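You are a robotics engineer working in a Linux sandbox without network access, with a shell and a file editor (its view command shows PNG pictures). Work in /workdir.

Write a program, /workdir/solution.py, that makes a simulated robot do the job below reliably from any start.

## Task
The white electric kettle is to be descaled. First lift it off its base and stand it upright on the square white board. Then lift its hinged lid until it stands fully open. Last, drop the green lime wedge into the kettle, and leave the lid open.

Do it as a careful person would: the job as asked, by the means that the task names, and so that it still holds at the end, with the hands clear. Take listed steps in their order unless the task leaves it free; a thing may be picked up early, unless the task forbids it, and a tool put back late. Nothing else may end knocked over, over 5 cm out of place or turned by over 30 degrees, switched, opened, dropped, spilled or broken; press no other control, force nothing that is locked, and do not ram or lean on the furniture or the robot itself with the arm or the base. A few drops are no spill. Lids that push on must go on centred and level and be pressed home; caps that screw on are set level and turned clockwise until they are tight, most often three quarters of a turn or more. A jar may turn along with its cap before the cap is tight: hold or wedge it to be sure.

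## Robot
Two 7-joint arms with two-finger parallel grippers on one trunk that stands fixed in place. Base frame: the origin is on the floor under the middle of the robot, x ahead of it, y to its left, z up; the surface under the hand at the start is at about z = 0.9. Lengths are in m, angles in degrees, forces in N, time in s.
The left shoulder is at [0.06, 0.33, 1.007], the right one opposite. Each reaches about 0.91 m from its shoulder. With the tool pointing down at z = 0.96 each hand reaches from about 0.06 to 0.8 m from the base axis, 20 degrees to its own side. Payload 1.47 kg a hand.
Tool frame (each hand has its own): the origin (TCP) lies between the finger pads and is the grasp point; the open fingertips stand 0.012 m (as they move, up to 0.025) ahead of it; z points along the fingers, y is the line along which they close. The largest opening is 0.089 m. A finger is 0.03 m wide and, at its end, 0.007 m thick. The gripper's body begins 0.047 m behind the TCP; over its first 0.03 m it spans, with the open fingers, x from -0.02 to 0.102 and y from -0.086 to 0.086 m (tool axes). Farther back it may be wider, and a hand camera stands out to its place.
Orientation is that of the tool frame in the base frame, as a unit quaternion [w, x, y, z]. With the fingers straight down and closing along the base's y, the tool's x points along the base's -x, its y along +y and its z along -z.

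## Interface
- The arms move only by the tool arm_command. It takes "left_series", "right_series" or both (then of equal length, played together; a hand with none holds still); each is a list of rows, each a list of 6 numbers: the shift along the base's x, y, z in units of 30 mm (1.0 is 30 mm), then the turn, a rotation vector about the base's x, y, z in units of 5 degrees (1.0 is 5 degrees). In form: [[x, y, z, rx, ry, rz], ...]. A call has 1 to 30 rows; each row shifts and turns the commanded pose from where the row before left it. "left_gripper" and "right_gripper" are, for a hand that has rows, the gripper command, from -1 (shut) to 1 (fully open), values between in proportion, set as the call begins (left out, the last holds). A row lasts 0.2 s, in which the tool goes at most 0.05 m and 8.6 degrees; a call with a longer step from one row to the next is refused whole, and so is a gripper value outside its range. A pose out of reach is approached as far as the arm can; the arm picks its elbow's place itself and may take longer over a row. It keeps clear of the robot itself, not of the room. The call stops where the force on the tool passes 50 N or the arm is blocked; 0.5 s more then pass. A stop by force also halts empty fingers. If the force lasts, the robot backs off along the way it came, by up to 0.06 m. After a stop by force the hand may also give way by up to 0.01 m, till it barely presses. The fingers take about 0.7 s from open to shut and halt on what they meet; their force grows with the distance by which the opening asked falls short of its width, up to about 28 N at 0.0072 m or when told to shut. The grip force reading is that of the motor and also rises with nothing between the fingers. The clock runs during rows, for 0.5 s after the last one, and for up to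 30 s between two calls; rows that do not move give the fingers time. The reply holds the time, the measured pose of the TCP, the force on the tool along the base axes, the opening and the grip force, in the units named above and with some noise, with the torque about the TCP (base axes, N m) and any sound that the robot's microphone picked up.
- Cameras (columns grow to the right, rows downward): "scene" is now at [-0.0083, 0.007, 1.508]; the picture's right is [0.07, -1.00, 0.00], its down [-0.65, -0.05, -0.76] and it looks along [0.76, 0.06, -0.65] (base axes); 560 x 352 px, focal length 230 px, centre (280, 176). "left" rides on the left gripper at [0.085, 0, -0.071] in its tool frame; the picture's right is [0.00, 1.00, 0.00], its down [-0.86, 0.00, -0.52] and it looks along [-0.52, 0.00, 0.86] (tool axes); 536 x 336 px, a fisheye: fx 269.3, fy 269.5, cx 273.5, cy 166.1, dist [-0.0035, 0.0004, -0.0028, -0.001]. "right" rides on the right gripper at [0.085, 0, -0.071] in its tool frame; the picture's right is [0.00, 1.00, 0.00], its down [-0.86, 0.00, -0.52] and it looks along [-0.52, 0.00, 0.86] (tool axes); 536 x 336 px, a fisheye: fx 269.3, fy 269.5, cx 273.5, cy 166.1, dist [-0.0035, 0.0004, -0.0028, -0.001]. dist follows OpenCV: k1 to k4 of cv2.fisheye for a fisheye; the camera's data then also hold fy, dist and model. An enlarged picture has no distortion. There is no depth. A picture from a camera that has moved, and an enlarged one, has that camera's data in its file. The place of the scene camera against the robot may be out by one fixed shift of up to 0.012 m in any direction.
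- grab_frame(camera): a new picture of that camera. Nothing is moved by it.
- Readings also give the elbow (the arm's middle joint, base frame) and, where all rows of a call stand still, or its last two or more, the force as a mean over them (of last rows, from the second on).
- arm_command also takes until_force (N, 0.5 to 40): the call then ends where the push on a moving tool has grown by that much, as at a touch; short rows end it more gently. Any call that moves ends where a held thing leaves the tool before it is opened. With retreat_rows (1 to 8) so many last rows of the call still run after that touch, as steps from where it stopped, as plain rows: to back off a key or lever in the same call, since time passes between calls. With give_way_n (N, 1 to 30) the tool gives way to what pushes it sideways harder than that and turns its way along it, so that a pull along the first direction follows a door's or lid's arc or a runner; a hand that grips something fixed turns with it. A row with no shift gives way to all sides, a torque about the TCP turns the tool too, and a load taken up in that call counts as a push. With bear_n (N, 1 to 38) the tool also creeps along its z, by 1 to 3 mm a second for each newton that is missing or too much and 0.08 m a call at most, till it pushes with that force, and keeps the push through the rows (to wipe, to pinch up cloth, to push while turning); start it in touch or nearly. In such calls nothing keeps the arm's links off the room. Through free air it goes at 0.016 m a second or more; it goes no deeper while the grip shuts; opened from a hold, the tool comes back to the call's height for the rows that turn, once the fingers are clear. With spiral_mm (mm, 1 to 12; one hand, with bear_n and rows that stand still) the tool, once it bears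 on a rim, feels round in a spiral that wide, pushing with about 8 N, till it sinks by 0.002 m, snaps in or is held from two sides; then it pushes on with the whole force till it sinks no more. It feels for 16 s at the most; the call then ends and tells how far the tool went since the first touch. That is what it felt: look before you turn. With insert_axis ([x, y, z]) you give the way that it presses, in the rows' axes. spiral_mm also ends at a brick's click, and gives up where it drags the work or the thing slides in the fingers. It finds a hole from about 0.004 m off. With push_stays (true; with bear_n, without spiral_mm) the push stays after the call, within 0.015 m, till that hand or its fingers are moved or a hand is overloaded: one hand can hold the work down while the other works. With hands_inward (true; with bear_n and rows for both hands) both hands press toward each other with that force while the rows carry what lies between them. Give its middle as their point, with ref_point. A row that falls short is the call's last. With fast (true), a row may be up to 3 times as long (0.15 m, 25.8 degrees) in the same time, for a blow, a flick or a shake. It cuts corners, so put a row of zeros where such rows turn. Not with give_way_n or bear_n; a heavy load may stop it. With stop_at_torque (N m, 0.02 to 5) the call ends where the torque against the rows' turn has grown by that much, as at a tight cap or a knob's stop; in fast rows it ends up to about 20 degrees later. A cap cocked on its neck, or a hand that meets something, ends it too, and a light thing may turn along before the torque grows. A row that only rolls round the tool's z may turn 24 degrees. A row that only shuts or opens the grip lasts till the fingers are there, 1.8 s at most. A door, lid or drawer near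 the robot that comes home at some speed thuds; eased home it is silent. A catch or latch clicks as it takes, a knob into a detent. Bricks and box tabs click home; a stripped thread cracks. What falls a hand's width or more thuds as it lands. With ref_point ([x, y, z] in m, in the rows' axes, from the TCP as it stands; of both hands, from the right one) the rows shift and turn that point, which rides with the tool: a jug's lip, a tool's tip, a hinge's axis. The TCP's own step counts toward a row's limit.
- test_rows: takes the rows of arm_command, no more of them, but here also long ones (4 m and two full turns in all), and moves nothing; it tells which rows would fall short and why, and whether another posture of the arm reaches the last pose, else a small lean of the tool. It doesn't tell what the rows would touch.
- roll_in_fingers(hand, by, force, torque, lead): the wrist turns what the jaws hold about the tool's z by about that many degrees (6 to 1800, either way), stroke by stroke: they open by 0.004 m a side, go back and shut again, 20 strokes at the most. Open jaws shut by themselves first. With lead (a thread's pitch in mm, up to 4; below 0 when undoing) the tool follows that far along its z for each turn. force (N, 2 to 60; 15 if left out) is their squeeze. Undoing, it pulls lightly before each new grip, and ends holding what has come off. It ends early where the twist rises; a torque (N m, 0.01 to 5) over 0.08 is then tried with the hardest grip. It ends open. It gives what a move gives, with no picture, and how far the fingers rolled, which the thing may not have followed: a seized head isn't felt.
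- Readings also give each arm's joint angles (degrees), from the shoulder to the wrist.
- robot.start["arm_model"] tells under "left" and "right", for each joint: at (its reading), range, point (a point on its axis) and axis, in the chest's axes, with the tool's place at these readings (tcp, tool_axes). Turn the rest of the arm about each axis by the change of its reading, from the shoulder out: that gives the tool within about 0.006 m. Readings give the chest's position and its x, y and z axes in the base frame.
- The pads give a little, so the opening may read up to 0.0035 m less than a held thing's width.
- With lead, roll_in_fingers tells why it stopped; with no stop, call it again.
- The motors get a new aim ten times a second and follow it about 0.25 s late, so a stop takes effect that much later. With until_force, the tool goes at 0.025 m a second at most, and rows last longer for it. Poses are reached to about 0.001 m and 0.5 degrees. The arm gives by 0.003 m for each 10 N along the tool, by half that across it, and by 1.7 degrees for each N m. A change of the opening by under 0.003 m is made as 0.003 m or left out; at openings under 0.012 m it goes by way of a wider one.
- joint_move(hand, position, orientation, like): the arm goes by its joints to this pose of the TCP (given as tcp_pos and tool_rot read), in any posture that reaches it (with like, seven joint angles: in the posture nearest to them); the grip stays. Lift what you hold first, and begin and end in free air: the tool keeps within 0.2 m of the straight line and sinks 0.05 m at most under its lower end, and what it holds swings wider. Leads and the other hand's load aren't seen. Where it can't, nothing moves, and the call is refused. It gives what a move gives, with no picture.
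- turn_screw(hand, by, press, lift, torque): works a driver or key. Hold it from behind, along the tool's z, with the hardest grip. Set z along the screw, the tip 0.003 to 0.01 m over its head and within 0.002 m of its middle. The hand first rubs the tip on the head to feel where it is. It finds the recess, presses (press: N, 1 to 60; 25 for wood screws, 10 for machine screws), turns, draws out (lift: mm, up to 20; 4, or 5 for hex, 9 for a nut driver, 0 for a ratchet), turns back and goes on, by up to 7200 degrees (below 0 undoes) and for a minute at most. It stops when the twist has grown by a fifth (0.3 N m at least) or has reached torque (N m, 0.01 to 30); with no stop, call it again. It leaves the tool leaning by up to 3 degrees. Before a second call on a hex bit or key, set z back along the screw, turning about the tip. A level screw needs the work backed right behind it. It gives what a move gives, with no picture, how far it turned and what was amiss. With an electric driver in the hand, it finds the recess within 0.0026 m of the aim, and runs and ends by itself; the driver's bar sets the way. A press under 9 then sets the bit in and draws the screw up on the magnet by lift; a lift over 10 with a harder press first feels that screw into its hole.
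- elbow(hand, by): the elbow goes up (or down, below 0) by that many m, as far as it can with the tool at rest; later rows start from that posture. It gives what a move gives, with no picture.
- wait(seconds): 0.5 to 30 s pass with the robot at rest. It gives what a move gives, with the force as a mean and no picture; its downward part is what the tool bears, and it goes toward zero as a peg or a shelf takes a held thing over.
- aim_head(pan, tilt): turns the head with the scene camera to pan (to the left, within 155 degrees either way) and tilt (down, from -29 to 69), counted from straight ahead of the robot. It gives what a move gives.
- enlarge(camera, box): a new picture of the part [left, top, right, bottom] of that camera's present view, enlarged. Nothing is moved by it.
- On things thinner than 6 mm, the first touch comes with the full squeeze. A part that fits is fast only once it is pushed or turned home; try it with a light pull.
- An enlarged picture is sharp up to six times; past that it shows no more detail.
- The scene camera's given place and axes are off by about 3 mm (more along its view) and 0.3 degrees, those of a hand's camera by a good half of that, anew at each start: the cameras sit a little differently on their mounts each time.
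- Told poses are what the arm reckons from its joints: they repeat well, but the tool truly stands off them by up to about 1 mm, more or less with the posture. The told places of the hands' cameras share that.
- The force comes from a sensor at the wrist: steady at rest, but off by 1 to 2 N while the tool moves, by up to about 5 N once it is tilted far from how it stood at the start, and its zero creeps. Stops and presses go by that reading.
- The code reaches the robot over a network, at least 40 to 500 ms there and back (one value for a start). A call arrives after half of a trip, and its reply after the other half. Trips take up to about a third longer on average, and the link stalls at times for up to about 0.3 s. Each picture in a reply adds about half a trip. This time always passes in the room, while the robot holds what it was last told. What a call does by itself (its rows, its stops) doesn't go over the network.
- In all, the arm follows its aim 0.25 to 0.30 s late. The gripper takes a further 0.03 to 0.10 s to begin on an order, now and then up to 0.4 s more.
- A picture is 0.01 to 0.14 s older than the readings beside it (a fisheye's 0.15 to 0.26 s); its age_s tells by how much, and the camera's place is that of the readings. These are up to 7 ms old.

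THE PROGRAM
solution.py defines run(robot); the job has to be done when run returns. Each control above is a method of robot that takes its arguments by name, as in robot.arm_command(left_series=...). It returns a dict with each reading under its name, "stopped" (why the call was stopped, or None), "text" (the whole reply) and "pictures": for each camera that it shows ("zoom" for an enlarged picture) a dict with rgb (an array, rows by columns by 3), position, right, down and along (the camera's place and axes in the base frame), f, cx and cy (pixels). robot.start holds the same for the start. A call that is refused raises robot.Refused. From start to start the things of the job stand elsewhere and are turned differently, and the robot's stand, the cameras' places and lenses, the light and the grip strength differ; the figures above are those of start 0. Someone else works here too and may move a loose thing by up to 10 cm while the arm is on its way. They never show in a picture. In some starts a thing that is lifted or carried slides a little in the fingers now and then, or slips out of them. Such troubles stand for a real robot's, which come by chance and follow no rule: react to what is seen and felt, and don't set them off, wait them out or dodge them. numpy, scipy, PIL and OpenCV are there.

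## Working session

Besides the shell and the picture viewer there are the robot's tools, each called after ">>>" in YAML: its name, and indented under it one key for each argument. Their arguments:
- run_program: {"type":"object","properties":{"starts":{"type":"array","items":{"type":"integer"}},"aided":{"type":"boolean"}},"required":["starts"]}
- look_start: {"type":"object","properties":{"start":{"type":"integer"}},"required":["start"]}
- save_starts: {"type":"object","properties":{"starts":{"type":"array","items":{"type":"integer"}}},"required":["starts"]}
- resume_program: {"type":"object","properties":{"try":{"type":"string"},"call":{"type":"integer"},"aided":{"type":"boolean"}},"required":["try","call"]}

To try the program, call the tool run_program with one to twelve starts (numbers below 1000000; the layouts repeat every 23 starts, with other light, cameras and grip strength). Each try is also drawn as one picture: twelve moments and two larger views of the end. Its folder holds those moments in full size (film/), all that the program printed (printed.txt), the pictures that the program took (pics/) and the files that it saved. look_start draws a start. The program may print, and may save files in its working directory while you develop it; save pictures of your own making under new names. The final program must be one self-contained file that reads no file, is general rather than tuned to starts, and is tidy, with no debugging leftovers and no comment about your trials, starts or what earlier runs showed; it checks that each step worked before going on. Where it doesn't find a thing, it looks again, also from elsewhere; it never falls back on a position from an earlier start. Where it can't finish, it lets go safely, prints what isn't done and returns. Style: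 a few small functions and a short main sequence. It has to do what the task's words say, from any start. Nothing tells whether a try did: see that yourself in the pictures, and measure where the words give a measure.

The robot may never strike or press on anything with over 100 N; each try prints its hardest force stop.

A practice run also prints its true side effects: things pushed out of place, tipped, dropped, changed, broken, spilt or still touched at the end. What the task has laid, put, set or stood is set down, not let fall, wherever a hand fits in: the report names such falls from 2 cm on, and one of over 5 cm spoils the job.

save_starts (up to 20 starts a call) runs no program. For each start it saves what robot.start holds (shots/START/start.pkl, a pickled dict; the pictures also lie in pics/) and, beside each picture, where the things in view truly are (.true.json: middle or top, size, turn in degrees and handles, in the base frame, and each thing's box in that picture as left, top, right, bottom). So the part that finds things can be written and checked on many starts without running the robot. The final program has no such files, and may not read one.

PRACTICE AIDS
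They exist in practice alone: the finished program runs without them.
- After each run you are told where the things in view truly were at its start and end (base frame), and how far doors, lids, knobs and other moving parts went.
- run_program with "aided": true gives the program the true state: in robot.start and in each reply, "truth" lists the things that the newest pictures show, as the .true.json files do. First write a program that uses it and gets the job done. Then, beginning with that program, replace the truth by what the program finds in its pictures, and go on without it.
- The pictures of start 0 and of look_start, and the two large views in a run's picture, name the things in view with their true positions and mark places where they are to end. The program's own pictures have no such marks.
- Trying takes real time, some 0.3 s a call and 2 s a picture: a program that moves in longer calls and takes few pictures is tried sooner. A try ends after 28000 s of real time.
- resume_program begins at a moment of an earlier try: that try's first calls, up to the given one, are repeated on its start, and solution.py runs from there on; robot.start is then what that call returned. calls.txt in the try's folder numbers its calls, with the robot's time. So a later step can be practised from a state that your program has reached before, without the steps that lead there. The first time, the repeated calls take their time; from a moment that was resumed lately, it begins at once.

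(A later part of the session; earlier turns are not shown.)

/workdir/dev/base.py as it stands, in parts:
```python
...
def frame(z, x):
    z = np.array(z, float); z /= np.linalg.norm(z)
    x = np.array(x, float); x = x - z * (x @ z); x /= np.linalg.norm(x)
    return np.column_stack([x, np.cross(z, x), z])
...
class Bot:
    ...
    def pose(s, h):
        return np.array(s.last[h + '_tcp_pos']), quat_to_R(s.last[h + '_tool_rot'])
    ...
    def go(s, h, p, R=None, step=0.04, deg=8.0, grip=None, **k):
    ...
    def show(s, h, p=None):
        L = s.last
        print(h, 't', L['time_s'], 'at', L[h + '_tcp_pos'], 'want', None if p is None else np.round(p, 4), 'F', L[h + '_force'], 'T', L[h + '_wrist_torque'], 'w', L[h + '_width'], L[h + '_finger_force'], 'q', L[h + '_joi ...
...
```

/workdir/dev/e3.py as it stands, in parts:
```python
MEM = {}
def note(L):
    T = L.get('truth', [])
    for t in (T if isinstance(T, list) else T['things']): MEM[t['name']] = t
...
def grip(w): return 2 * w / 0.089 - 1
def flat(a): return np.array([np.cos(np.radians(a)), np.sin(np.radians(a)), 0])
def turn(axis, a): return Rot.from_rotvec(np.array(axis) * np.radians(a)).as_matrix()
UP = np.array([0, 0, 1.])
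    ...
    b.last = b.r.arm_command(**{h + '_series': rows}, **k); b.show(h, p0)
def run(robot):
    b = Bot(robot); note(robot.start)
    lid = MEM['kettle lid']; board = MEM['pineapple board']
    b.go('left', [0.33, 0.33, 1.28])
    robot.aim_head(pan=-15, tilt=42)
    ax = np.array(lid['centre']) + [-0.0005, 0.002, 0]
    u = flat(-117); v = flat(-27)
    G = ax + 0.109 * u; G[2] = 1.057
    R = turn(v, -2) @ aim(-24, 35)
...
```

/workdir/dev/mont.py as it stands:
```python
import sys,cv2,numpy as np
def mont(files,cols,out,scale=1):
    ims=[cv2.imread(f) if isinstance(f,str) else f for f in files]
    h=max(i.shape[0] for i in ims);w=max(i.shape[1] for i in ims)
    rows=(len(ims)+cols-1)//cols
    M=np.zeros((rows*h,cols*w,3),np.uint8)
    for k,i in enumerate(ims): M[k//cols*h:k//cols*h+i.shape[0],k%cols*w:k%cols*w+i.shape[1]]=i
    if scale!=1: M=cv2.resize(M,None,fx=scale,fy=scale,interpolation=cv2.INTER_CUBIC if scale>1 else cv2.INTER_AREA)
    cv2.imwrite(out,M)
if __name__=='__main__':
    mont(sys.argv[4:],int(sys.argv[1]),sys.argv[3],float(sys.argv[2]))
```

```bash
cd /workdir; cat runs/005_start0/printed.txt | sed 's/ el \[.*\] stop/ stop/' | cut -c1-200 | head -42;  python3 dev/mont.py 4 0.8 dev/m1.png $(ls runs/005_start0/pics/*.png | grep -v 000_ | grep -v scene | tail -20)
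```

```text
left t 2.8 at [0.3304, 0.3292, 1.2796] want [0.33 0.33 1.28] F [0.2, -0.1, -0.1] T [0.02, 0.02, 0.01] w 0.0888 0.0 q [27.6, -25.6, -15.2, 85.6, -7.4, 118.9, -169.8] stop None
right t 7.5 at [0.4998, -0.3599, 1.1997] want [ 0.5  -0.36  1.2 ] F [0.0, 0.0, -0.1] T [-0.02, -0.03, -0.01] w 0.0888 0.1 q [-8.4, -39.5, 4.9, 136.4, -4.0, 33.4, 8.8] stop None
right t 9.3 at [0.6767, -0.3519, 1.1259] want [ 0.6763 -0.352   1.126 ] F [-0.5, -0.2, 0.0] T [-0.01, -0.06, 0.03] w 0.0476 0.1 q [-44.8, -2.8, 45.0, 114.3, -51.3, 25.0, 63.7] stop None
right t 10.7 at [0.7277, -0.3765, 1.0869] want [ 0.7281 -0.3766  1.0857] F [-0.4, 0.2, 0.4] T [-0.02, -0.02, 0.0] w 0.0476 0.0 q [-41.2, 12.7, 43.2, 105.2, -70.3, 28.5, 73.6] stop None
right t 13.4 at [0.7648, -0.3939, 1.0564] want [ 0.765  -0.3941  1.057 ] F [-0.3, -0.2, 0.2] T [0.01, -0.02, 0.04] w 0.0476 0.0 q [-36.8, 22.7, 39.6, 97.7, -78.0, 30.0, 76.4] stop None
right t 15.2 at [0.7647, -0.3938, 1.0559] want None F [-1.1, 1.1, 0.0] T [-0.38, 0.12, 0.12] w 0.0228 27.0 q [-36.6, 22.7, 39.5, 97.6, -78.0, 30.4, 75.8] stop None
right t 18.7 at [0.7652, -0.3937, 1.1019] want [ 0.765  -0.3941  1.102 ] F [0.0, 0.0, -11.8] T [-0.98, 0.44, 0.0] w 0.0228 28.0 q [-37.5, 20.5, 41.8, 94.5, -69.4, 33.5, 66.9] stop None
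  truth [0.804, -0.322, 1.062] -118.0 2 [0.959, 1.166] -0.0 [0.816, -0.304, 1.161] [0.793, -0.346, 1.162] [[0.829, -0.279, 1.175]]
right t 23.9 at [0.4646, -0.3796, 1.1033] want [ 0.465  -0.3791  1.102 ] F [0.1, 0.1, -11.7] T [-0.97, 0.44, -0.01] w 0.0228 27.8 q [-17.5, -48.1, 13.5, 156.8, -25.4, 20.6, 38.2] stop None
  truth [0.504, -0.307, 1.062] -118.0 2 [0.959, 1.165] -0.0 [0.516, -0.289, 1.161] [0.493, -0.331, 1.162] [[0.53, -0.264, 1.174]]
right t 28.9 at [0.4407, -0.1427, 1.0775] want [ 0.4398 -0.1426  1.077 ] F [-0.3, -0.6, -11.4] T [-1.05, -0.12, 0.04] w 0.0228 27.8 q [5.4, -44.6, 23.6, 158.0, -19.4, 13.4, 37.4] stop None
  truth [0.435, -0.061, 1.036] -86.0 1 [0.934, 1.138] -0.0 [0.436, -0.038, 1.135] [0.439, -0.086, 1.136] [[0.434, -0.01, 1.148]]
right t 33.5 at [0.4403, -0.1426, 1.0527] want [ 0.4398 -0.1426  1.037 ] F [-1.3, 0.2, -6.9] T [-0.84, -0.09, 0.03] w 0.0228 27.7 q [2.2, -43.8, 26.7, 161.1, -20.1, 8.0, 39.8] stop stopped in row 17 (
right t 34.6 at [0.4402, -0.1422, 1.0529] want None F [-0.2, -0.8, -7.7] T [-0.93, -0.15, 0.04] w 0.0228 28.4 q [2.0, -43.9, 27.1, 161.0, -20.2, 8.1, 40.0] stop None
  truth [0.436, -0.06, 1.012] -86.0 1 [0.91, 1.114] -0.0 [0.435, -0.037, 1.111] [0.438, -0.086, 1.112] [[0.433, -0.009, 1.124]]
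right t 37.6 at [0.4404, -0.1425, 1.0503] want None F [0.0, -0.2, 0.1] T [-0.02, -0.01, 0.01] w 0.0464 0.0 q [1.9, -43.6, 27.1, 161.2, -20.2, 7.9, 39.9] stop None
right t 39.7 at [0.3672, -0.1493, 1.1025] want [ 0.3671 -0.1492  1.1021] F [-0.3, -0.2, 0.0] T [-0.02, -0.03, 0.01] w 0.0464 0.1 q [18.4, -62.6, 20.2, 162.1, -14.5, 30.2, 35.5] stop None
  truth [0.438, -0.059, 1.011] -86.0 0 [0.912, 1.11] -0.0 [0.436, -0.034, 1.109] [0.44, -0.083, 1.112] [[0.434, -0.006, 1.122]]
right t 42.1 at [0.3669, -0.1494, 1.222] want [ 0.3672 -0.1493  1.2225] F [-0.5, 0.0, 0.2] T [-0.03, -0.03, -0.02] w 0.0464 0.0 q [18.3, -57.6, 15.9, 141.4, -13.4, 45.6, 28.0] stop None
right t 44.5 at [0.4345, -0.0064, 1.2013] want [ 0.434  -0.006   1.2015] F [0.7, -0.5, -0.4] T [0.06, 0.09, -0.01] w 0.0324 0.0 q [17.7, 12.1, 29.2, 64.1, -6.3, 105.0, 40.8] stop None
right t 48.9 at [0.4344, -0.006, 1.1423] want [ 0.434  -0.006   1.1315] F [0.3, -0.2, 0.2] T [0.0, 0.01, 0.0] w 0.0324 0.1 q [15.3, 6.5, 28.2, 81.0, -3.1, 93.3, 39.1] stop stopped in row 18 (right han
right t 49.7 at [0.4342, -0.0061, 1.1445] want [ 0.4344 -0.006   1.1443] F [-0.1, 0.3, -0.1] T [-0.06, -0.01, 0.0] w 0.0324 0.0 q [15.3, 6.6, 28.2, 80.6, -3.1, 93.7, 39.2] stop None
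  truth [0.438, -0.059, 1.011] -86.0 0 [0.912, 1.11] -0.0 [0.436, -0.034, 1.109] [0.44, -0.083, 1.112] [[0.434, -0.006, 1.122]]
right t 52.2 at [0.4343, -0.0062, 1.1446] want None F [0.0, -0.3, 0.0] T [-0.05, 0.0, 0.01] w 0.012 27.7 q [15.3, 6.6, 28.2, 80.6, -3.1, 93.7, 39.2] stop None
  truth [0.438, -0.059, 1.011] -86.0 0 [0.912, 1.11] -0.0 [0.436, -0.034, 1.109] [0.44, -0.083, 1.112] [[0.434, -0.006, 1.122]]
every row is in reach
right t 55.6 at [0.4355, -0.022, 1.1683] want [ 0.4354 -0.022   1.169 ] F [1.2, 0.3, -0.7] T [-0.01, 0.02, 0.08] w 0.012 27.9 q [8.0, -5.5, 21.1, 93.7, 20.3, 83.0, 24.1] stop None
  truth [0.438, -0.059, 1.011] -86.0 0 [0.912, 1.11] 19.7 [0.436, -0.036, 1.126] [0.44, -0.083, 1.112] [[0.435, -0.014, 1.147]]
every row is in reach
right t 59.8 at [0.4382, -0.0587, 1.1917] want [ 0.438  -0.0586  1.1919] F [-0.9, 0.1, -4.5] T [0.12, 0.01, -0.02] w 0.012 27.2 q [4.9, -14.8, 7.0, 110.1, 52.4, 80.8, 0.6] stop None
  truth [0.438, -0.059, 1.011] -86.0 0 [0.912, 1.11] 50.2 [0.437, -0.05, 1.147] [0.44, -0.083, 1.112] [[0.437, -0.041, 1.178]]
every row is in reach
right t 63.4 at [0.4404, -0.094, 1.1944] want [ 0.4405 -0.0946  1.1948] F [-0.9, -0.4, -5.5] T [-0.06, 0.01, 0.0] w 0.012 27.6 q [3.9, -15.5, -3.3, 121.9, 73.6, 88.4, -16.6] stop None
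  truth [0.438, -0.059, 1.011] -86.0 0 [0.912, 1.11] 74.7 [0.439, -0.067, 1.158] [0.44, -0.083, 1.112] [[0.439, -0.072, 1.189]]
every row is in reach
right t 65.2 at [0.4414, -0.1047, 1.1926] want [ 0.4412 -0.1045  1.1928] F [-0.3, 0.6, -6.9] T [-0.06, 0.13, -0.04] w 0.012 27.8 q [3.6, -14.2, -6.1, 125.0, 79.0, 92.3, -21.4] stop None
  truth [0.438, -0.059, 1.011] -86.0 0 [0.912, 1.11] 82.0 [0.439, -0.074, 1.159] [0.44, -0.083, 1.112] [[0.44, -0.082, 1.19]]
every row is in reach
right t 66.8 at [0.4413, -0.111, 1.1907] want [ 0.4417 -0.1115  1.1906] F [-0.6, 0.8, -8.5] T [-0.34, -0.03, -0.01] w 0.012 28.2 q [3.4, -13.1, -7.6, 126.6, 81.8, 95.1, -24.1] stop None
  truth [0.438, -0.061, 1.011] -86.0 0 [0.912, 1.11] 85.0 [0.439, -0.078, 1.16] [0.439, -0.085, 1.112] [[0.439, -0.088, 1.19]]
right t 70.4 at [0.4413, -0.1109, 1.1906] want None F [-0.1, 0.2, -0.4] T [0.0, 0.04, 0.0] w 0.0296 0.0 q [3.4, -13.0, -7.5, 126.6, 81.8, 95.1, -24.1] stop None
  truth [0.438, -0.061, 1.011] -86.0 0 [0.912, 1.11] 84.9 [0.439, -0.078, 1.16] [0.439, -0.085, 1.112] [[0.439, -0.088, 1.19]]
```

View /workdir/dev/m1.png

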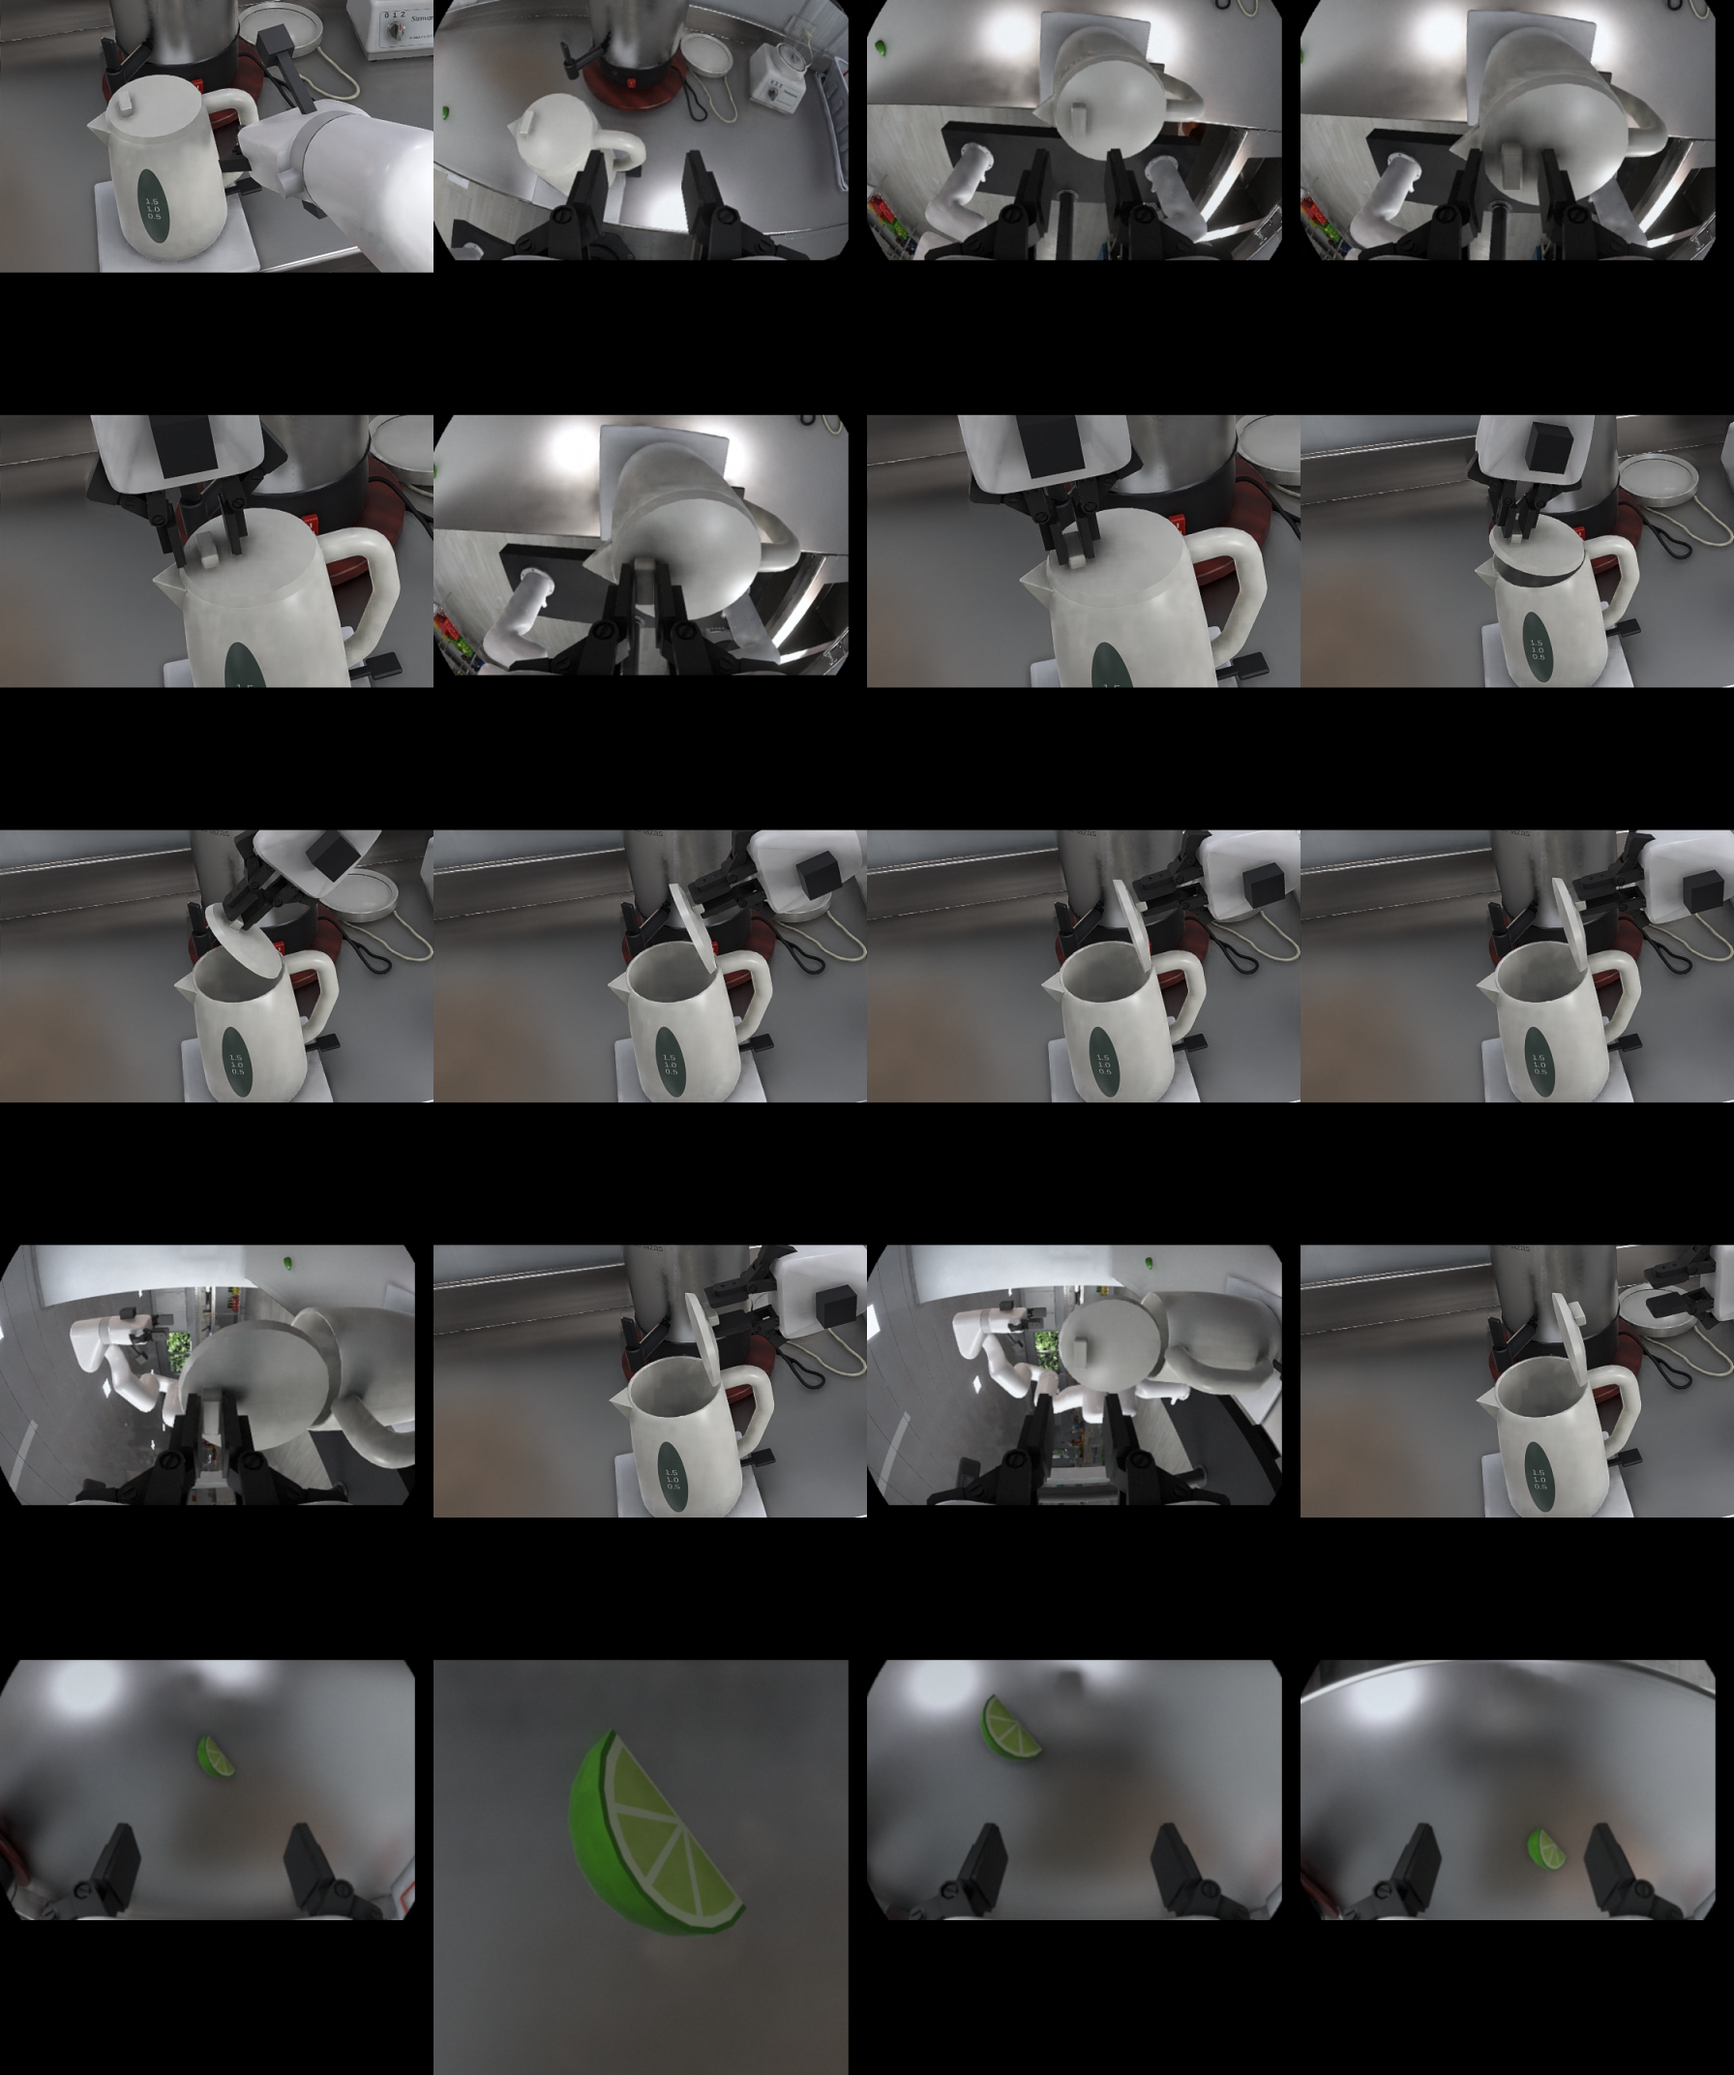

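```bash
cd /workdir; python3 - <<'E'
s=open('dev/e3.py').read()
open('dev/aid.py','w').write(s[:s.index('def run(robot)')])
E
cat > dev/e4.py <<'E'
def lime_now(robot):
    note(robot.grab_frame(camera='left')); l = MEM['lime wedge']; print('  lime', l['centre'], l['yaw'], l['tilt'], l['foot_top_z']); return l
def run(robot):
    b = Bot(robot); note(robot.start)
    b.go('left', [0.40, 0.40, 1.15])
    b.go('left', [0.45, 0.45, 1.05], turn(UP, -45) @ b.pose('left')[1])
    for mode, lift, w in [('across', 0.0005, -1), ('across', 0.002, -1), ('ends', 0.0005, -1), ('across', 0.0005, grip(0.021))]:
        l = lime_now(robot)
        c = np.array(l['centre'])
        x = flat(l['yaw'] + (0 if mode == 'across' else 90))
        if x @ flat(150) < 0: x = -x
        if mode == 'ends': c = c - 0.004 * flat(l['yaw'] + 90)
        R = frame(-UP, x)
        op = 0.042 if mode == 'across' else 0.068
        b.go('left', [c[0], c[1], 0.96], R, grip=grip(op))
        b.go('left', [c[0], c[1], 0.91], R, step=0.003, until_force=2.5); print(b.last['stopped'])
        b.go('left', b.pose('left')[0] + [0, 0, lift + (0.001 if mode == 'across' else 0.003)], R)
        b.last = robot.arm_command(left_series=[[0] * 6] * 5, left_gripper=w); b.show('left')
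        lime_now(robot)
        p = b.pose('left')[0]
        b.go('left', p + [0, 0, 0.04], R, step=0.01)
        lime_now(robot)
        b.last = robot.arm_command(left_series=[[0, 0, 1.5, 0, 0, 0], [0, 0, -1.5, 0, 0, 0], [0, 1.5, 0, 0, 0, 0], [0, -1.5, 0, 0, 0, 0]] * 2); b.show('left')
        b.last = robot.wait(seconds=8); b.show('left')
        lime_now(robot)
        b.go('left', p + [0, 0, 0.002], R, step=0.01)
        b.last = robot.arm_command(left_series=[[0] * 6] * 5, left_gripper=grip(op)); b.show('left')
        b.go('left', p + [0, 0, 0.06], R)
E
cat dev/base.py dev/aid.py dev/e4.py > solution.py
```

```text
(no output)
```

>>> run_program:
  starts: [0]
  aided: true

```text
start 0: the program ran to its end; ended at 111 s after 58 calls; force stops 0; side effects: none; picture: runs/006_start0/film.png
truly, at the start (base frame, m): electric kettle middle [0.804, -0.318, 1.017], turned -117.0 degrees; pineapple board middle [0.43, -0.03, 0.906], turned -90.0 degrees; kettle lid middle [0.815, -0.299, 1.116], turned to -0.0 degrees (shut 0.0, open 85.0); lime wedge middle [0.496, 0.486, 0.911], turned -144.0 degrees; urn spigot middle [0.585, 0.006, 1.08], turned to 0.0 degrees (shut 0.0, open 60.0); urn lid middle [0.715, -0.095, 1.285], turned -128.0 degrees
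truly, at the end (base frame, m): electric kettle middle [0.804, -0.318, 1.017], turned -117.0 degrees; pineapple board middle [0.43, -0.03, 0.906], turned -90.0 degrees; kettle lid middle [0.815, -0.299, 1.116], turned to -0.0 degrees (shut 0.0, open 85.0); lime wedge middle [0.493, 0.487, 0.911], turned -142.0 degrees
truly, parts that move: kettle lid turns from 0 (shut) to 85 (open) degrees: -0 at the start, -0 to -0 on the way, -0 at the end; urn spigot turns from 0 (shut) to 60 (open) degrees: 0 at the start, 0 to 0 on the way, 0 at the end
]
left t 86.7 at [0.4936, 0.4867, 0.9591] want [0.494 0.486 0.96 ] F [-0.1, 0.3, 0.1] T [-0.04, -0.03, 0.0] w 0.042 0.0 q [100.0, -96.2, -55.5, 112.3, -82.5, 124.1, -109.1] el [0.154, 0.6121, 1.005] stop None
left t 90.2 at [0.4935, 0.4869, 0.9238] want [0.494 0.486 0.91 ] F [0.3, -0.2, 0.2] T [0.05, 0.02, 0.01] w 0.0424 0.0 q [96.8, -98.1, -60.3, 115.8, -84.4, 120.2, -110.1] el [0.1401, 0.6161, 0.991] stop stopped in row 14 (left hand): the force on the tool changed by as much as was asked; the commanded pose now lies on the row's line, as far along as the tool got
stopped in row 14 (left hand): the force on the tool changed by as much as was asked; the commanded pose now lies on the row's line, as far along as the tool got
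left t 91.0 at [0.4935, 0.487, 0.9249] want [0.4935 0.4869 0.9253] F [0.3, -0.2, 0.2] T [0.04, 0.02, 0.01] w 0.042 0.1 q [96.8, -98.0, -60.2, 115.7, -84.3, 120.2, -110.1] el [0.1401, 0.6159, 0.9919] stop None
left t 92.9 at [0.4935, 0.4871, 0.9253] want None F [0.1, -0.2, 0.1] T [0.03, -0.01, 0.01] w 0.0228 5.1 q [96.9, -97.9, -60.1, 115.7, -84.2, 120.2, -110.6] el [0.1401, 0.6159, 0.9919] stop None
  lime [0.494, 0.487, 0.911] -143.0 0 [0.9, 0.922]
left t 94.7 at [0.4935, 0.4866, 0.9657] want [0.4935 0.4871 0.9653] F [0.1, 0.0, -0.2] T [0.01, 0.0, 0.01] w 0.0228 5.2 q [99.2, -93.8, -56.3, 111.5, -80.5, 122.6, -109.7] el [0.1497, 0.6131, 1.016] stop None
  lime [0.494, 0.487, 0.951] -142.0 0 [0.94, 0.963]
left t 97.3 at [0.4938, 0.4866, 0.9649] want None F [-0.2, -0.2, 0.0] T [0.03, -0.04, 0.02] w 0.0228 4.6 q [99.3, -93.9, -56.4, 111.3, -80.4, 122.6, -109.4] el [0.151, 0.613, 1.0159] stop None
left t 106.0 at [0.4938, 0.4869, 0.9647] want None F [0.1, -0.1, 0.0] T [0.01, 0.0, 0.01] w 0.0228 5.2 q [99.3, -93.9, -56.4, 111.3, -80.4, 122.6, -109.4] el [0.151, 0.613, 1.0159] stop None
  lime [0.494, 0.487, 0.951] -142.0 1 [0.939, 0.962]
left t 107.6 at [0.4927, 0.4865, 0.9283] want [0.4935 0.4871 0.9273] F [0.5, -0.5, 0.1] T [0.08, 0.06, 0.01] w 0.0228 5.2 q [97.1, -97.8, -59.8, 115.3, -83.7, 120.5, -110.0] el [0.141, 0.6161, 0.994] stop None
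left t 109.6 at [0.4928, 0.4863, 0.9281] want None F [0.3, -0.3, 0.1] T [0.04, 0.04, 0.01] w 0.0424 0.1 q [97.1, -97.7, -59.8, 115.3, -83.7, 120.5, -110.0] el [0.141, 0.6161, 0.994] stop None
left t 110.8 at [0.4936, 0.4874, 0.9854] want [0.4935 0.4871 0.9853] F [0.2, 0.0, 0.3] T [0.01, 0.02, 0.01] w 0.0424 0.0 q [100.5, -91.7, -54.6, 108.8, -78.7, 123.9, -109.9] el [0.1549, 0.611, 1.0291] stop None
```

```bash
cd /workdir; D=$(ls -d runs/* | tail -1); cat $D/printed.txt | sed 's/ q \[.*\] stop/ stop/; s/ T \[[^]]*\]//' | cut -c1-200;  python3 dev/mont.py 4 0.7 dev/m1.png $(ls $D/pics/*.png | grep -v 000_ )
```

```text
left t 2.6 at [0.4002, 0.3999, 1.1492] want [0.4  0.4  1.15] F [0.0, -0.1, 0.1] w 0.0888 0.0 stop None
left t 5.2 at [0.4478, 0.4507, 1.0539] want [0.45 0.45 1.05] F [0.1, -0.1, 0.0] w 0.0888 0.1 stop None
  lime [0.496, 0.486, 0.911] -144.0 0 [0.9, 0.922]
left t 9.1 at [0.4979, 0.4846, 0.959] want [0.496 0.486 0.96 ] F [0.1, 0.0, 0.2] w 0.0416 0.0 stop None
left t 12.6 at [0.4966, 0.4857, 0.9239] want [0.496 0.486 0.91 ] F [0.0, -0.3, 0.7] w 0.0416 0.0 stop stopped in row 14 (left hand): the force on the tool changed by as much as was asked; the commande
stopped in row 14 (left hand): the force on the tool changed by as much as was asked; the commanded pose now lies on the row's line, as far along as the tool got
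left t 13.4 at [0.4967, 0.4856, 0.9252] want [0.4966 0.4857 0.9254] F [0.0, -0.4, 0.1] w 0.0416 0.1 stop None
left t 15.5 at [0.4967, 0.4856, 0.9256] want None F [0.0, -0.4, 1.3] w 0.022 27.7 stop None
  lime [0.496, 0.486, 0.911] -144.0 1 [0.9, 0.923]
left t 17.3 at [0.4961, 0.4853, 0.9654] want [0.4967 0.4856 0.9656] F [-0.5, -0.2, -0.3] w 0.022 27.8 stop None
  lime [0.496, 0.485, 0.951] -144.0 1 [0.94, 0.963]
left t 20.0 at [0.4965, 0.4849, 0.9656] want None F [0.1, -0.5, 0.3] w 0.022 28.0 stop None
left t 28.6 at [0.4964, 0.4852, 0.9656] want None F [-0.2, -0.3, 0.0] w 0.022 27.8 stop None
  lime [0.496, 0.485, 0.951] -144.0 1 [0.94, 0.963]
left t 30.3 at [0.4966, 0.4853, 0.9274] want [0.4967 0.4856 0.9276] F [0.0, 0.1, -0.5] w 0.022 27.7 stop None
left t 32.1 at [0.4966, 0.4853, 0.9276] want None F [0.1, -0.1, -0.1] w 0.0416 0.1 stop None
left t 33.2 at [0.4971, 0.4862, 0.986] want [0.4967 0.4856 0.9856] F [-0.2, -0.2, -0.2] w 0.0416 0.0 stop None
  lime [0.496, 0.486, 0.911] -143.0 0 [0.9, 0.922]
left t 34.3 at [0.4958, 0.4858, 0.9597] want [0.496 0.486 0.96 ] F [0.3, -0.3, 0.0] w 0.0416 0.1 stop None
left t 37.7 at [0.4953, 0.4865, 0.9239] want [0.496 0.486 0.91 ] F [-0.1, 0.0, 0.5] w 0.0416 0.1 stop stopped in row 14 (left hand): the force on the tool changed by as much as was asked; the commande
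stopped in row 14 (left hand): the force on the tool changed by as much as was asked; the commanded pose now lies on the row's line, as far along as the tool got
left t 38.5 at [0.4953, 0.4862, 0.9271] want [0.4953 0.4865 0.9269] F [-0.1, -0.1, -0.1] w 0.0416 0.0 stop None
left t 40.4 at [0.4954, 0.4863, 0.9274] want None F [0.0, -0.1, 1.3] w 0.0204 27.7 stop None
  lime [0.495, 0.486, 0.911] -144.0 1 [0.9, 0.923]
left t 42.3 at [0.4955, 0.4859, 0.967] want [0.4954 0.4863 0.9674] F [0.2, -0.2, -0.3] w 0.0204 27.6 stop None
  lime [0.495, 0.486, 0.951] -144.0 1 [0.94, 0.963]
left t 44.9 at [0.4953, 0.4858, 0.9666] want None F [0.0, 0.1, -0.2] w 0.0204 28.2 stop None
left t 53.5 at [0.4953, 0.486, 0.9666] want None F [-0.2, 0.0, -0.3] w 0.0204 27.5 stop None
  lime [0.495, 0.486, 0.951] -143.0 1 [0.939, 0.962]
left t 55.2 at [0.4948, 0.4865, 0.9299] want [0.4954 0.4863 0.9294] F [0.0, -0.3, -0.5] w 0.0204 28.1 stop None
left t 57.0 at [0.495, 0.4864, 0.9297] want None F [0.1, -0.3, -0.3] w 0.042 0.1 stop None
left t 58.1 at [0.4958, 0.486, 0.987] want [0.4954 0.4863 0.9874] F [-0.1, 0.0, -0.2] w 0.042 0.1 stop None
  lime [0.494, 0.486, 0.911] -142.0 0 [0.9, 0.922]
left t 60.9 at [0.4923, 0.4893, 0.9673] want [0.4915 0.4892 0.96  ] F [0.0, 0.0, -0.2] w 0.068 0.2 stop None
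left t 65.7 at [0.4859, 0.4876, 0.9504] want [0.4915 0.4892 0.91  ] F [0.1, -0.2, 0.0] w 0.0684 0.0 stop None
None
left t 66.6 at [0.4859, 0.4877, 0.9505] want [0.4859 0.4876 0.9539] F [0.0, -0.2, 0.0] w 0.0684 0.1 stop None
left t 68.6 at [0.4859, 0.4877, 0.9505] want None F [-0.1, -0.4, -0.1] w 0.0 20.9 stop None
  lime [0.494, 0.486, 0.911] -142.0 0 [0.9, 0.922]
left t 69.7 at [0.4859, 0.4877, 0.9505] want [0.4859 0.4877 0.9905] F [0.2, -0.2, -0.2] w 0.0 21.0 stop None
  lime [0.494, 0.486, 0.911] -142.0 0 [0.9, 0.922]
left t 71.2 at [0.4857, 0.4873, 0.9508] want None F [0.0, -0.2, 0.1] w 0.0 21.0 stop None
left t 79.8 at [0.4857, 0.4873, 0.9507] want None F [0.0, -0.3, 0.1] w 0.0 20.9 stop None
  lime [0.494, 0.486, 0.911] -142.0 0 [0.9, 0.922]
left t 80.8 at [0.4857, 0.4873, 0.9507] want [0.4859 0.4877 0.9525] F [-0.1, -0.2, 0.0] w 0.0 20.5 stop None
left t 83.1 at [0.4857, 0.4873, 0.9507] want None F [0.2, -0.1, 0.1] w 0.068 0.1 stop None
left t 83.9 at [0.4857, 0.4873, 0.9507] want [0.4859 0.4877 1.0105] F [0.2, -0.2, 0.2] w 0.068 0.1 stop None
  lime [0.494, 0.486, 0.911] -142.0 0 [0.9, 0.922]
left t 86.7 at [0.4936, 0.4867, 0.9591] want [0.494 0.486 0.96 ] F [-0.1, 0.3, 0.1] w 0.042 0.0 stop None
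left t 90.2 at [0.4935, 0.4869, 0.9238] want [0.494 0.486 0.91 ] F [0.3, -0.2, 0.2] w 0.0424 0.0 stop stopped in row 14 (left hand): the force on the tool changed by as much as was asked; the commande
stopped in row 14 (left hand): the force on the tool changed by as much as was asked; the commanded pose now lies on the row's line, as far along as the tool got
left t 91.0 at [0.4935, 0.487, 0.9249] want [0.4935 0.4869 0.9253] F [0.3, -0.2, 0.2] w 0.042 0.1 stop None
left t 92.9 at [0.4935, 0.4871, 0.9253] want None F [0.1, -0.2, 0.1] w 0.0228 5.1 stop None
  lime [0.494, 0.487, 0.911] -143.0 0 [0.9, 0.922]
left t 94.7 at [0.4935, 0.4866, 0.9657] want [0.4935 0.4871 0.9653] F [0.1, 0.0, -0.2] w 0.0228 5.2 stop None
  lime [0.494, 0.487, 0.951] -142.0 0 [0.94, 0.963]
left t 97.3 at [0.4938, 0.4866, 0.9649] want None F [-0.2, -0.2, 0.0] w 0.0228 4.6 stop None
left t 106.0 at [0.4938, 0.4869, 0.9647] want None F [0.1, -0.1, 0.0] w 0.0228 5.2 stop None
  lime [0.494, 0.487, 0.951] -142.0 1 [0.939, 0.962]
left t 107.6 at [0.4927, 0.4865, 0.9283] want [0.4935 0.4871 0.9273] F [0.5, -0.5, 0.1] w 0.0228 5.2 stop None
left t 109.6 at [0.4928, 0.4863, 0.9281] want None F [0.3, -0.3, 0.1] w 0.0424 0.1 stop None
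left t 110.8 at [0.4936, 0.4874, 0.9854] want [0.4935 0.4871 0.9853] F [0.2, 0.0, 0.3] w 0.0424 0.0 stop None
```

View /workdir/dev/m1.png

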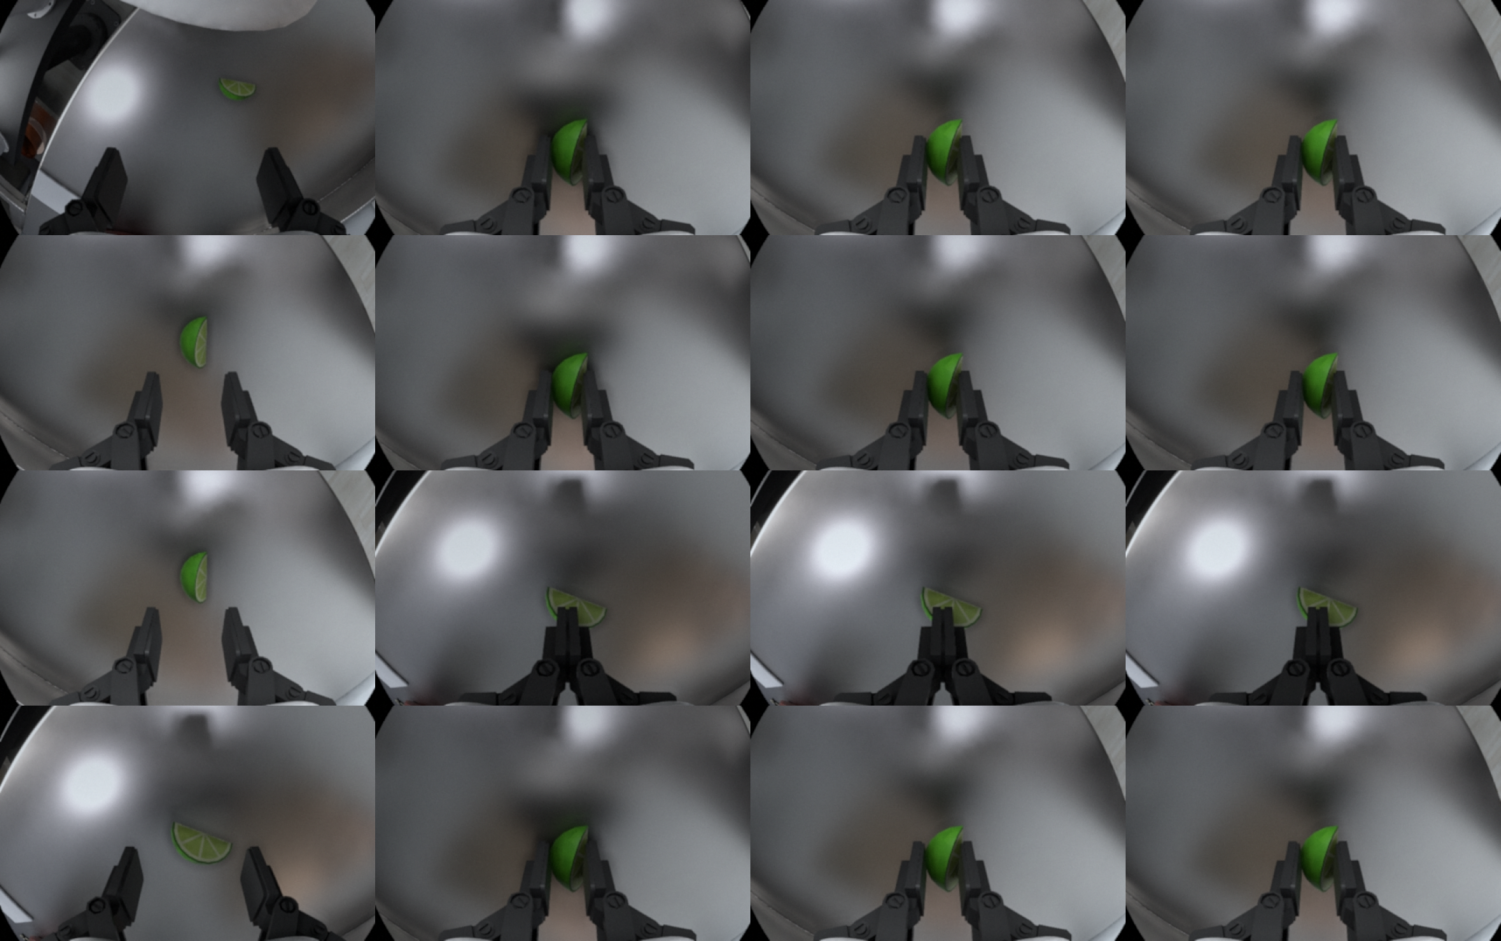

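```bash
cd /workdir; cat > dev/a1.py <<'E'
import numpy as np, cv2, pickle
from scipy.spatial.transform import Rotation as Rot
UP = np.array([0., 0., 1.])
def flat(a): return np.array([np.cos(np.radians(a)), np.sin(np.radians(a)), 0])
def turn(axis, a): return Rot.from_rotvec(np.array(axis) * np.radians(a)).as_matrix()
def wrap(a): return (a + 180) % 360 - 180
def heading(v): return np.degrees(np.arctan2(v[1], v[0]))
def aim(az, pitch):
    return turn(UP, az) @ turn([0, 1, 0], pitch) @ np.array([[0, 0, 1], [0, -1, 0], [1, 0, 0.]])
MEM = {}; DATA = []
def note(L):
    T = L.get('truth', [])
    T = T if isinstance(T, list) else T['things']
    for t in T:
        if t['name'] in MEM and t['name'] in ('lime wedge', 'pineapple board', 'electric kettle') and np.linalg.norm(np.array(t['centre']) - MEM[t['name']]['centre']) > 0.004:
            print('   moved', t['name'], MEM[t['name']]['centre'], '->', t['centre'], t['yaw'], t['tilt'])
        MEM[t['name']] = t
def project(c, P):
    d = np.asarray(P, float) - c['position']
    x, y, z = d @ c['right'], d @ c['down'], d @ c['along']
    if c.get('model') == 'fisheye':
        r = np.hypot(x, y) + 1e-12; th = np.arctan2(r, z); k = c['dist']
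        s = th * (1 + k[0] * th**2 + k[1] * th**4 + k[2] * th**6 + k[3] * th**8) / r
    else: s = 1 / z
    return np.stack([c['cx'] + c['f'] * x * s, c['cy'] + c.get('fy', c['f']) * y * s], -1)
def keep(tag, r, cam):
    note(r); c = r['pictures'][cam]
    DATA.append((tag, c, dict(MEM))); return c
def look(robot, cam, tag): return keep(tag, robot.grab_frame(camera=cam), cam)
def zoom(robot, c, P, half, tag):
    u, v = project(c, P); h = half / ((P - c['position']) @ c['along']) * c['f']
    box = [int(max(0, u - 1.6 * h)), int(max(0, v - h)), int(min(560, u + 1.6 * h)), int(min(352, v + h))]
    return keep(tag, robot.enlarge(camera='scene', box=box), 'zoom')
class Arm:
    def __init__(s, robot, side):
        s.robot, s.side = robot, side; s.read(robot.start)
    def read(s, L, tag=''):
        h = s.side; q = L[h + '_tool_rot']
        s.pos, s.rot = np.array(L[h + '_tcp_pos']), Rot.from_quat([*q[1:], q[0]]).as_matrix()
        s.force, s.width, s.stopped = np.array(L[h + '_force']), L[h + '_width'], L['stopped']
        print(h[0], L['time_s'], tag, s.pos, 'F', s.force, 'T', L[h + '_wrist_torque'], 'w', s.width, L[h + '_finger_force'], 'q', np.round(L[h + '_joint angles']).astype(int), (s.stopped or '')[:70], [l for l in L['text'].split('\n') if 'sound' in l or 'reach' in l or 'heard' in l])
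    def follow(s, poses, opening=None, **k):
        p0, R0, rows = s.pos, s.rot, []
        for p, R in poses:
            rows.append(np.r_[(p - p0) / 0.03, Rot.from_matrix(R @ R0.T).as_rotvec(degrees=True) / 5].tolist()); p0, R0 = p, R
        if opening is not None: k[s.side + '_gripper'] = min(1, 2 * opening / 0.089 - 1)
        for i in range(0, len(rows), 30):
            s.read(s.robot.arm_command(**{s.side + '_series': rows[i:i + 30]}, **k))
            if s.stopped: break
        e = np.linalg.norm(s.pos - p0)
        if e > 0.003 and not s.stopped: print('   SHORT', e)
    def move(s, p, R=None, step=0.04, deg=8, **k):
        R = s.rot if R is None else R; p = np.array(p, float)
        w = Rot.from_matrix(R @ s.rot.T).as_rotvec(degrees=True)
        n = int(max(np.linalg.norm(p - s.pos) / step, np.linalg.norm(w) / deg)) + 1
        s.follow([(s.pos + (p - s.pos) * f, turn(w, f) @ s.rot) for f in np.arange(1, n + 1) / n], **k)
    def grip(s, opening): s.follow([(s.pos, s.rot)] * 4, opening)
    def swing(s, p, R, like):
        q = Rot.from_matrix(R).as_quat()
        s.read(s.robot.joint_move(hand=s.side, position=list(map(float, p)), orientation=[float(q[3]), *map(float, q[:3])], like=list(map(float, like))), 'jm')
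def kettle_true():
    k = MEM['electric kettle']; Y = k['yaw']
    return np.array(k['centre']) - 0.025 * flat(Y) - [0, 0, 0.099], Y
def job(robot):
    L, Rr = Arm(robot, 'left'), Arm(robot, 'right'); note(robot.start)
    L.swing([0.30, 0.32, 1.25], aim(-65, 40), [40, -30, 0, 90, 30, 70, 0])
    Rr.swing([0.33, -0.50, 1.20], aim(0, 50), [-30, -40, 0, 130, 0, 50, 0])
    robot.aim_head(pan=0, tilt=38)
    c = look(robot, 'scene', 'wide'); look(robot, 'left', 'board0')
    K, Y = kettle_true()
    zoom(robot, c, K + 0.1 * UP, 0.17, 'kzoom')
    for rep in range(3):
        K, Y = kettle_true()
        G = K + 0.111 * flat(Y) + 0.139 * UP
        R = turn(flat(Y + 90), -2) @ aim(Y + 93, 35)
        Rr.move(G - 0.24 * R[:, 2] + [0, -0.03, 0], aim(Y + 115, 15), opening=0.089); look(robot, 'right', 'kfar')
        Rr.move(G - 0.12 * R[:, 2], R, opening=0.048); look(robot, 'right', 'knear')
        if np.linalg.norm(kettle_true()[0] - K) < 0.005: break
    Rr.move(G - 0.05 * R[:, 2], R, step=0.02); look(robot, 'right', 'kclose')
    Rr.move(G, R, step=0.01, until_force=6)
    Rr.grip(0)
    R = turn(flat(Y + 90), -2.5) @ R
    Rr.move(G + 0.04 * UP, R, step=0.006); look(robot, 'right', 'held')
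    B = np.array(MEM['pineapple board']['centre'])
    Rr.move([G[0] + B[0] + 0.04 - K[0], G[1] + 0.015, G[2] + 0.04], R, step=0.015); look(robot, 'right', 'held')
    look(robot, 'left', 'board1'); look(robot, 'scene', 'wide1')
    R = turn(UP, -85 - Y) @ R; Y = -85
    for rep in range(3):
        B = np.array(MEM['pineapple board']['centre'])
        P = B + 0.109 * flat(Y); P[2] = G[2] + 0.02
        Rr.move(P, R, step=0.015, deg=4); look(robot, 'left', 'board2'); look(robot, 'scene', 'wide2')
        if np.linalg.norm(MEM['pineapple board']['centre'] - B) < 0.005: break
    Rr.move(P - 0.04 * UP, R, step=0.003, until_force=9)
    Rr.grip(0.046)
    Rr.move(Rr.pos - 0.10 * R[:, 2], R, step=0.015); look(robot, 'right', 'kset'); look(robot, 'left', 'ksetL')
    Rr.move(Rr.pos + 0.11 * UP, R)
    for rep in range(3):
        K, Y = kettle_true(); axis = flat(Y + 90); R = aim(Y + 90, 90)
        T = K - 0.028 * flat(Y) + 0.2305 * UP
        Rr.move(T + 0.05 * UP, R, opening=0.032); look(robot, 'right', 'ktop')
        if np.linalg.norm(kettle_true()[0] - K) < 0.003: break
    Rr.move(T + 0.012 * UP, R)
    Rr.move(T - 0.01 * UP, R, step=0.003, until_force=3)
    Rr.move(Rr.pos + 0.0015 * UP, R)
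    Rr.grip(0)
    T = Rr.pos; piv = T + 0.077 * flat(Y) - 0.0318 * UP; give = np.zeros(3)
    for a0, a1 in [(0, 15), (15, 30), (30, 45), (45, 60), (60, 75), (75, 83), (83, 87)]:
        Rr.follow([(piv + give + turn(axis, a) @ (T - piv), turn(axis, a) @ R) for a in np.linspace(a0, a1, 6)[1:]])
        give += Rr.force * 0.00012
    print('give', give)
    Rr.grip(0.03)
    Rr.move(Rr.pos - 0.10 * Rr.rot[:, 2], step=0.015); look(robot, 'right', 'lidR'); look(robot, 'left', 'lidL')
    K, Y = kettle_true()
    c = look(robot, 'scene', 'wide3'); zoom(robot, c, K + 0.17 * UP, 0.17, 'lidzoom')
    print('lid', MEM['kettle lid']['now'], K, Y, MEM['pineapple board']['centre'])
    Rr.move(Rr.pos + [-0.05, -0.15, 0.02])
    for attempt in range(3):
        for rep in range(4):
            l = MEM['lime wedge']; C = np.array(l['centre']); phi = heading(C - [0.06, 0.33, 0])
            rel = (l['yaw'] - phi + 20) % 180 - 20
            R = aim(phi + rel, 90)
            if rep == 0: L.swing([C[0], C[1], 1.15], R, [-phi, 0, 0, 90, 0, 90, -rel])
            L.move([C[0], C[1], 1.08], R); look(robot, 'left', 'limefar')
            if np.linalg.norm(MEM['lime wedge']['centre'] - C) > 0.003: continue
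            L.move([C[0], C[1], 0.965], R, opening=0.046); look(robot, 'left', 'limenear')
            if np.linalg.norm(MEM['lime wedge']['centre'] - C) < 0.003: break
        L.move([C[0], C[1], 0.91], R, step=0.003, until_force=2.5)
        L.move(L.pos + 0.002 * UP, R)
        L.grip(0)
        L.move([C[0], C[1], 1.19], R, step=0.025); look(robot, 'left', 'limeheld')
        if L.width < 0.01: print('LOST'); continue
        K, Y = kettle_true()
        R = turn(flat(Y + 90), -15) @ aim(Y + 180, 90)
        D = K - 0.008 * flat(Y) + 0.222 * UP
        L.move(D - 0.06 * R[:, 2], R, step=0.025); look(robot, 'left', 'mouth')
        if L.width < 0.01: print('LOST'); L.move(L.pos + [0, 0.2, 0.03]); look(robot, 'scene', 'lost'); continue
        L.move(D, R, step=0.01, until_force=4); look(robot, 'left', 'mouth2')
        L.grip(0.04)
        L.move(D - 0.06 * R[:, 2], R)
        L.move(K - 0.03 * flat(Y) + 0.35 * UP, R)
        L.move(K + 0.06 * flat(Y) + 0.345 * UP, turn(flat(Y + 90), -15) @ R, opening=0.089); look(robot, 'left', 'inside')
        break
def run(robot):
    np.set_printoptions(precision=4, suppress=True)
    try: job(robot)
    finally: pickle.dump(DATA, open('data.pkl', 'wb'))
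E
cp dev/a1.py solution.py
```

```text
(no output)
```

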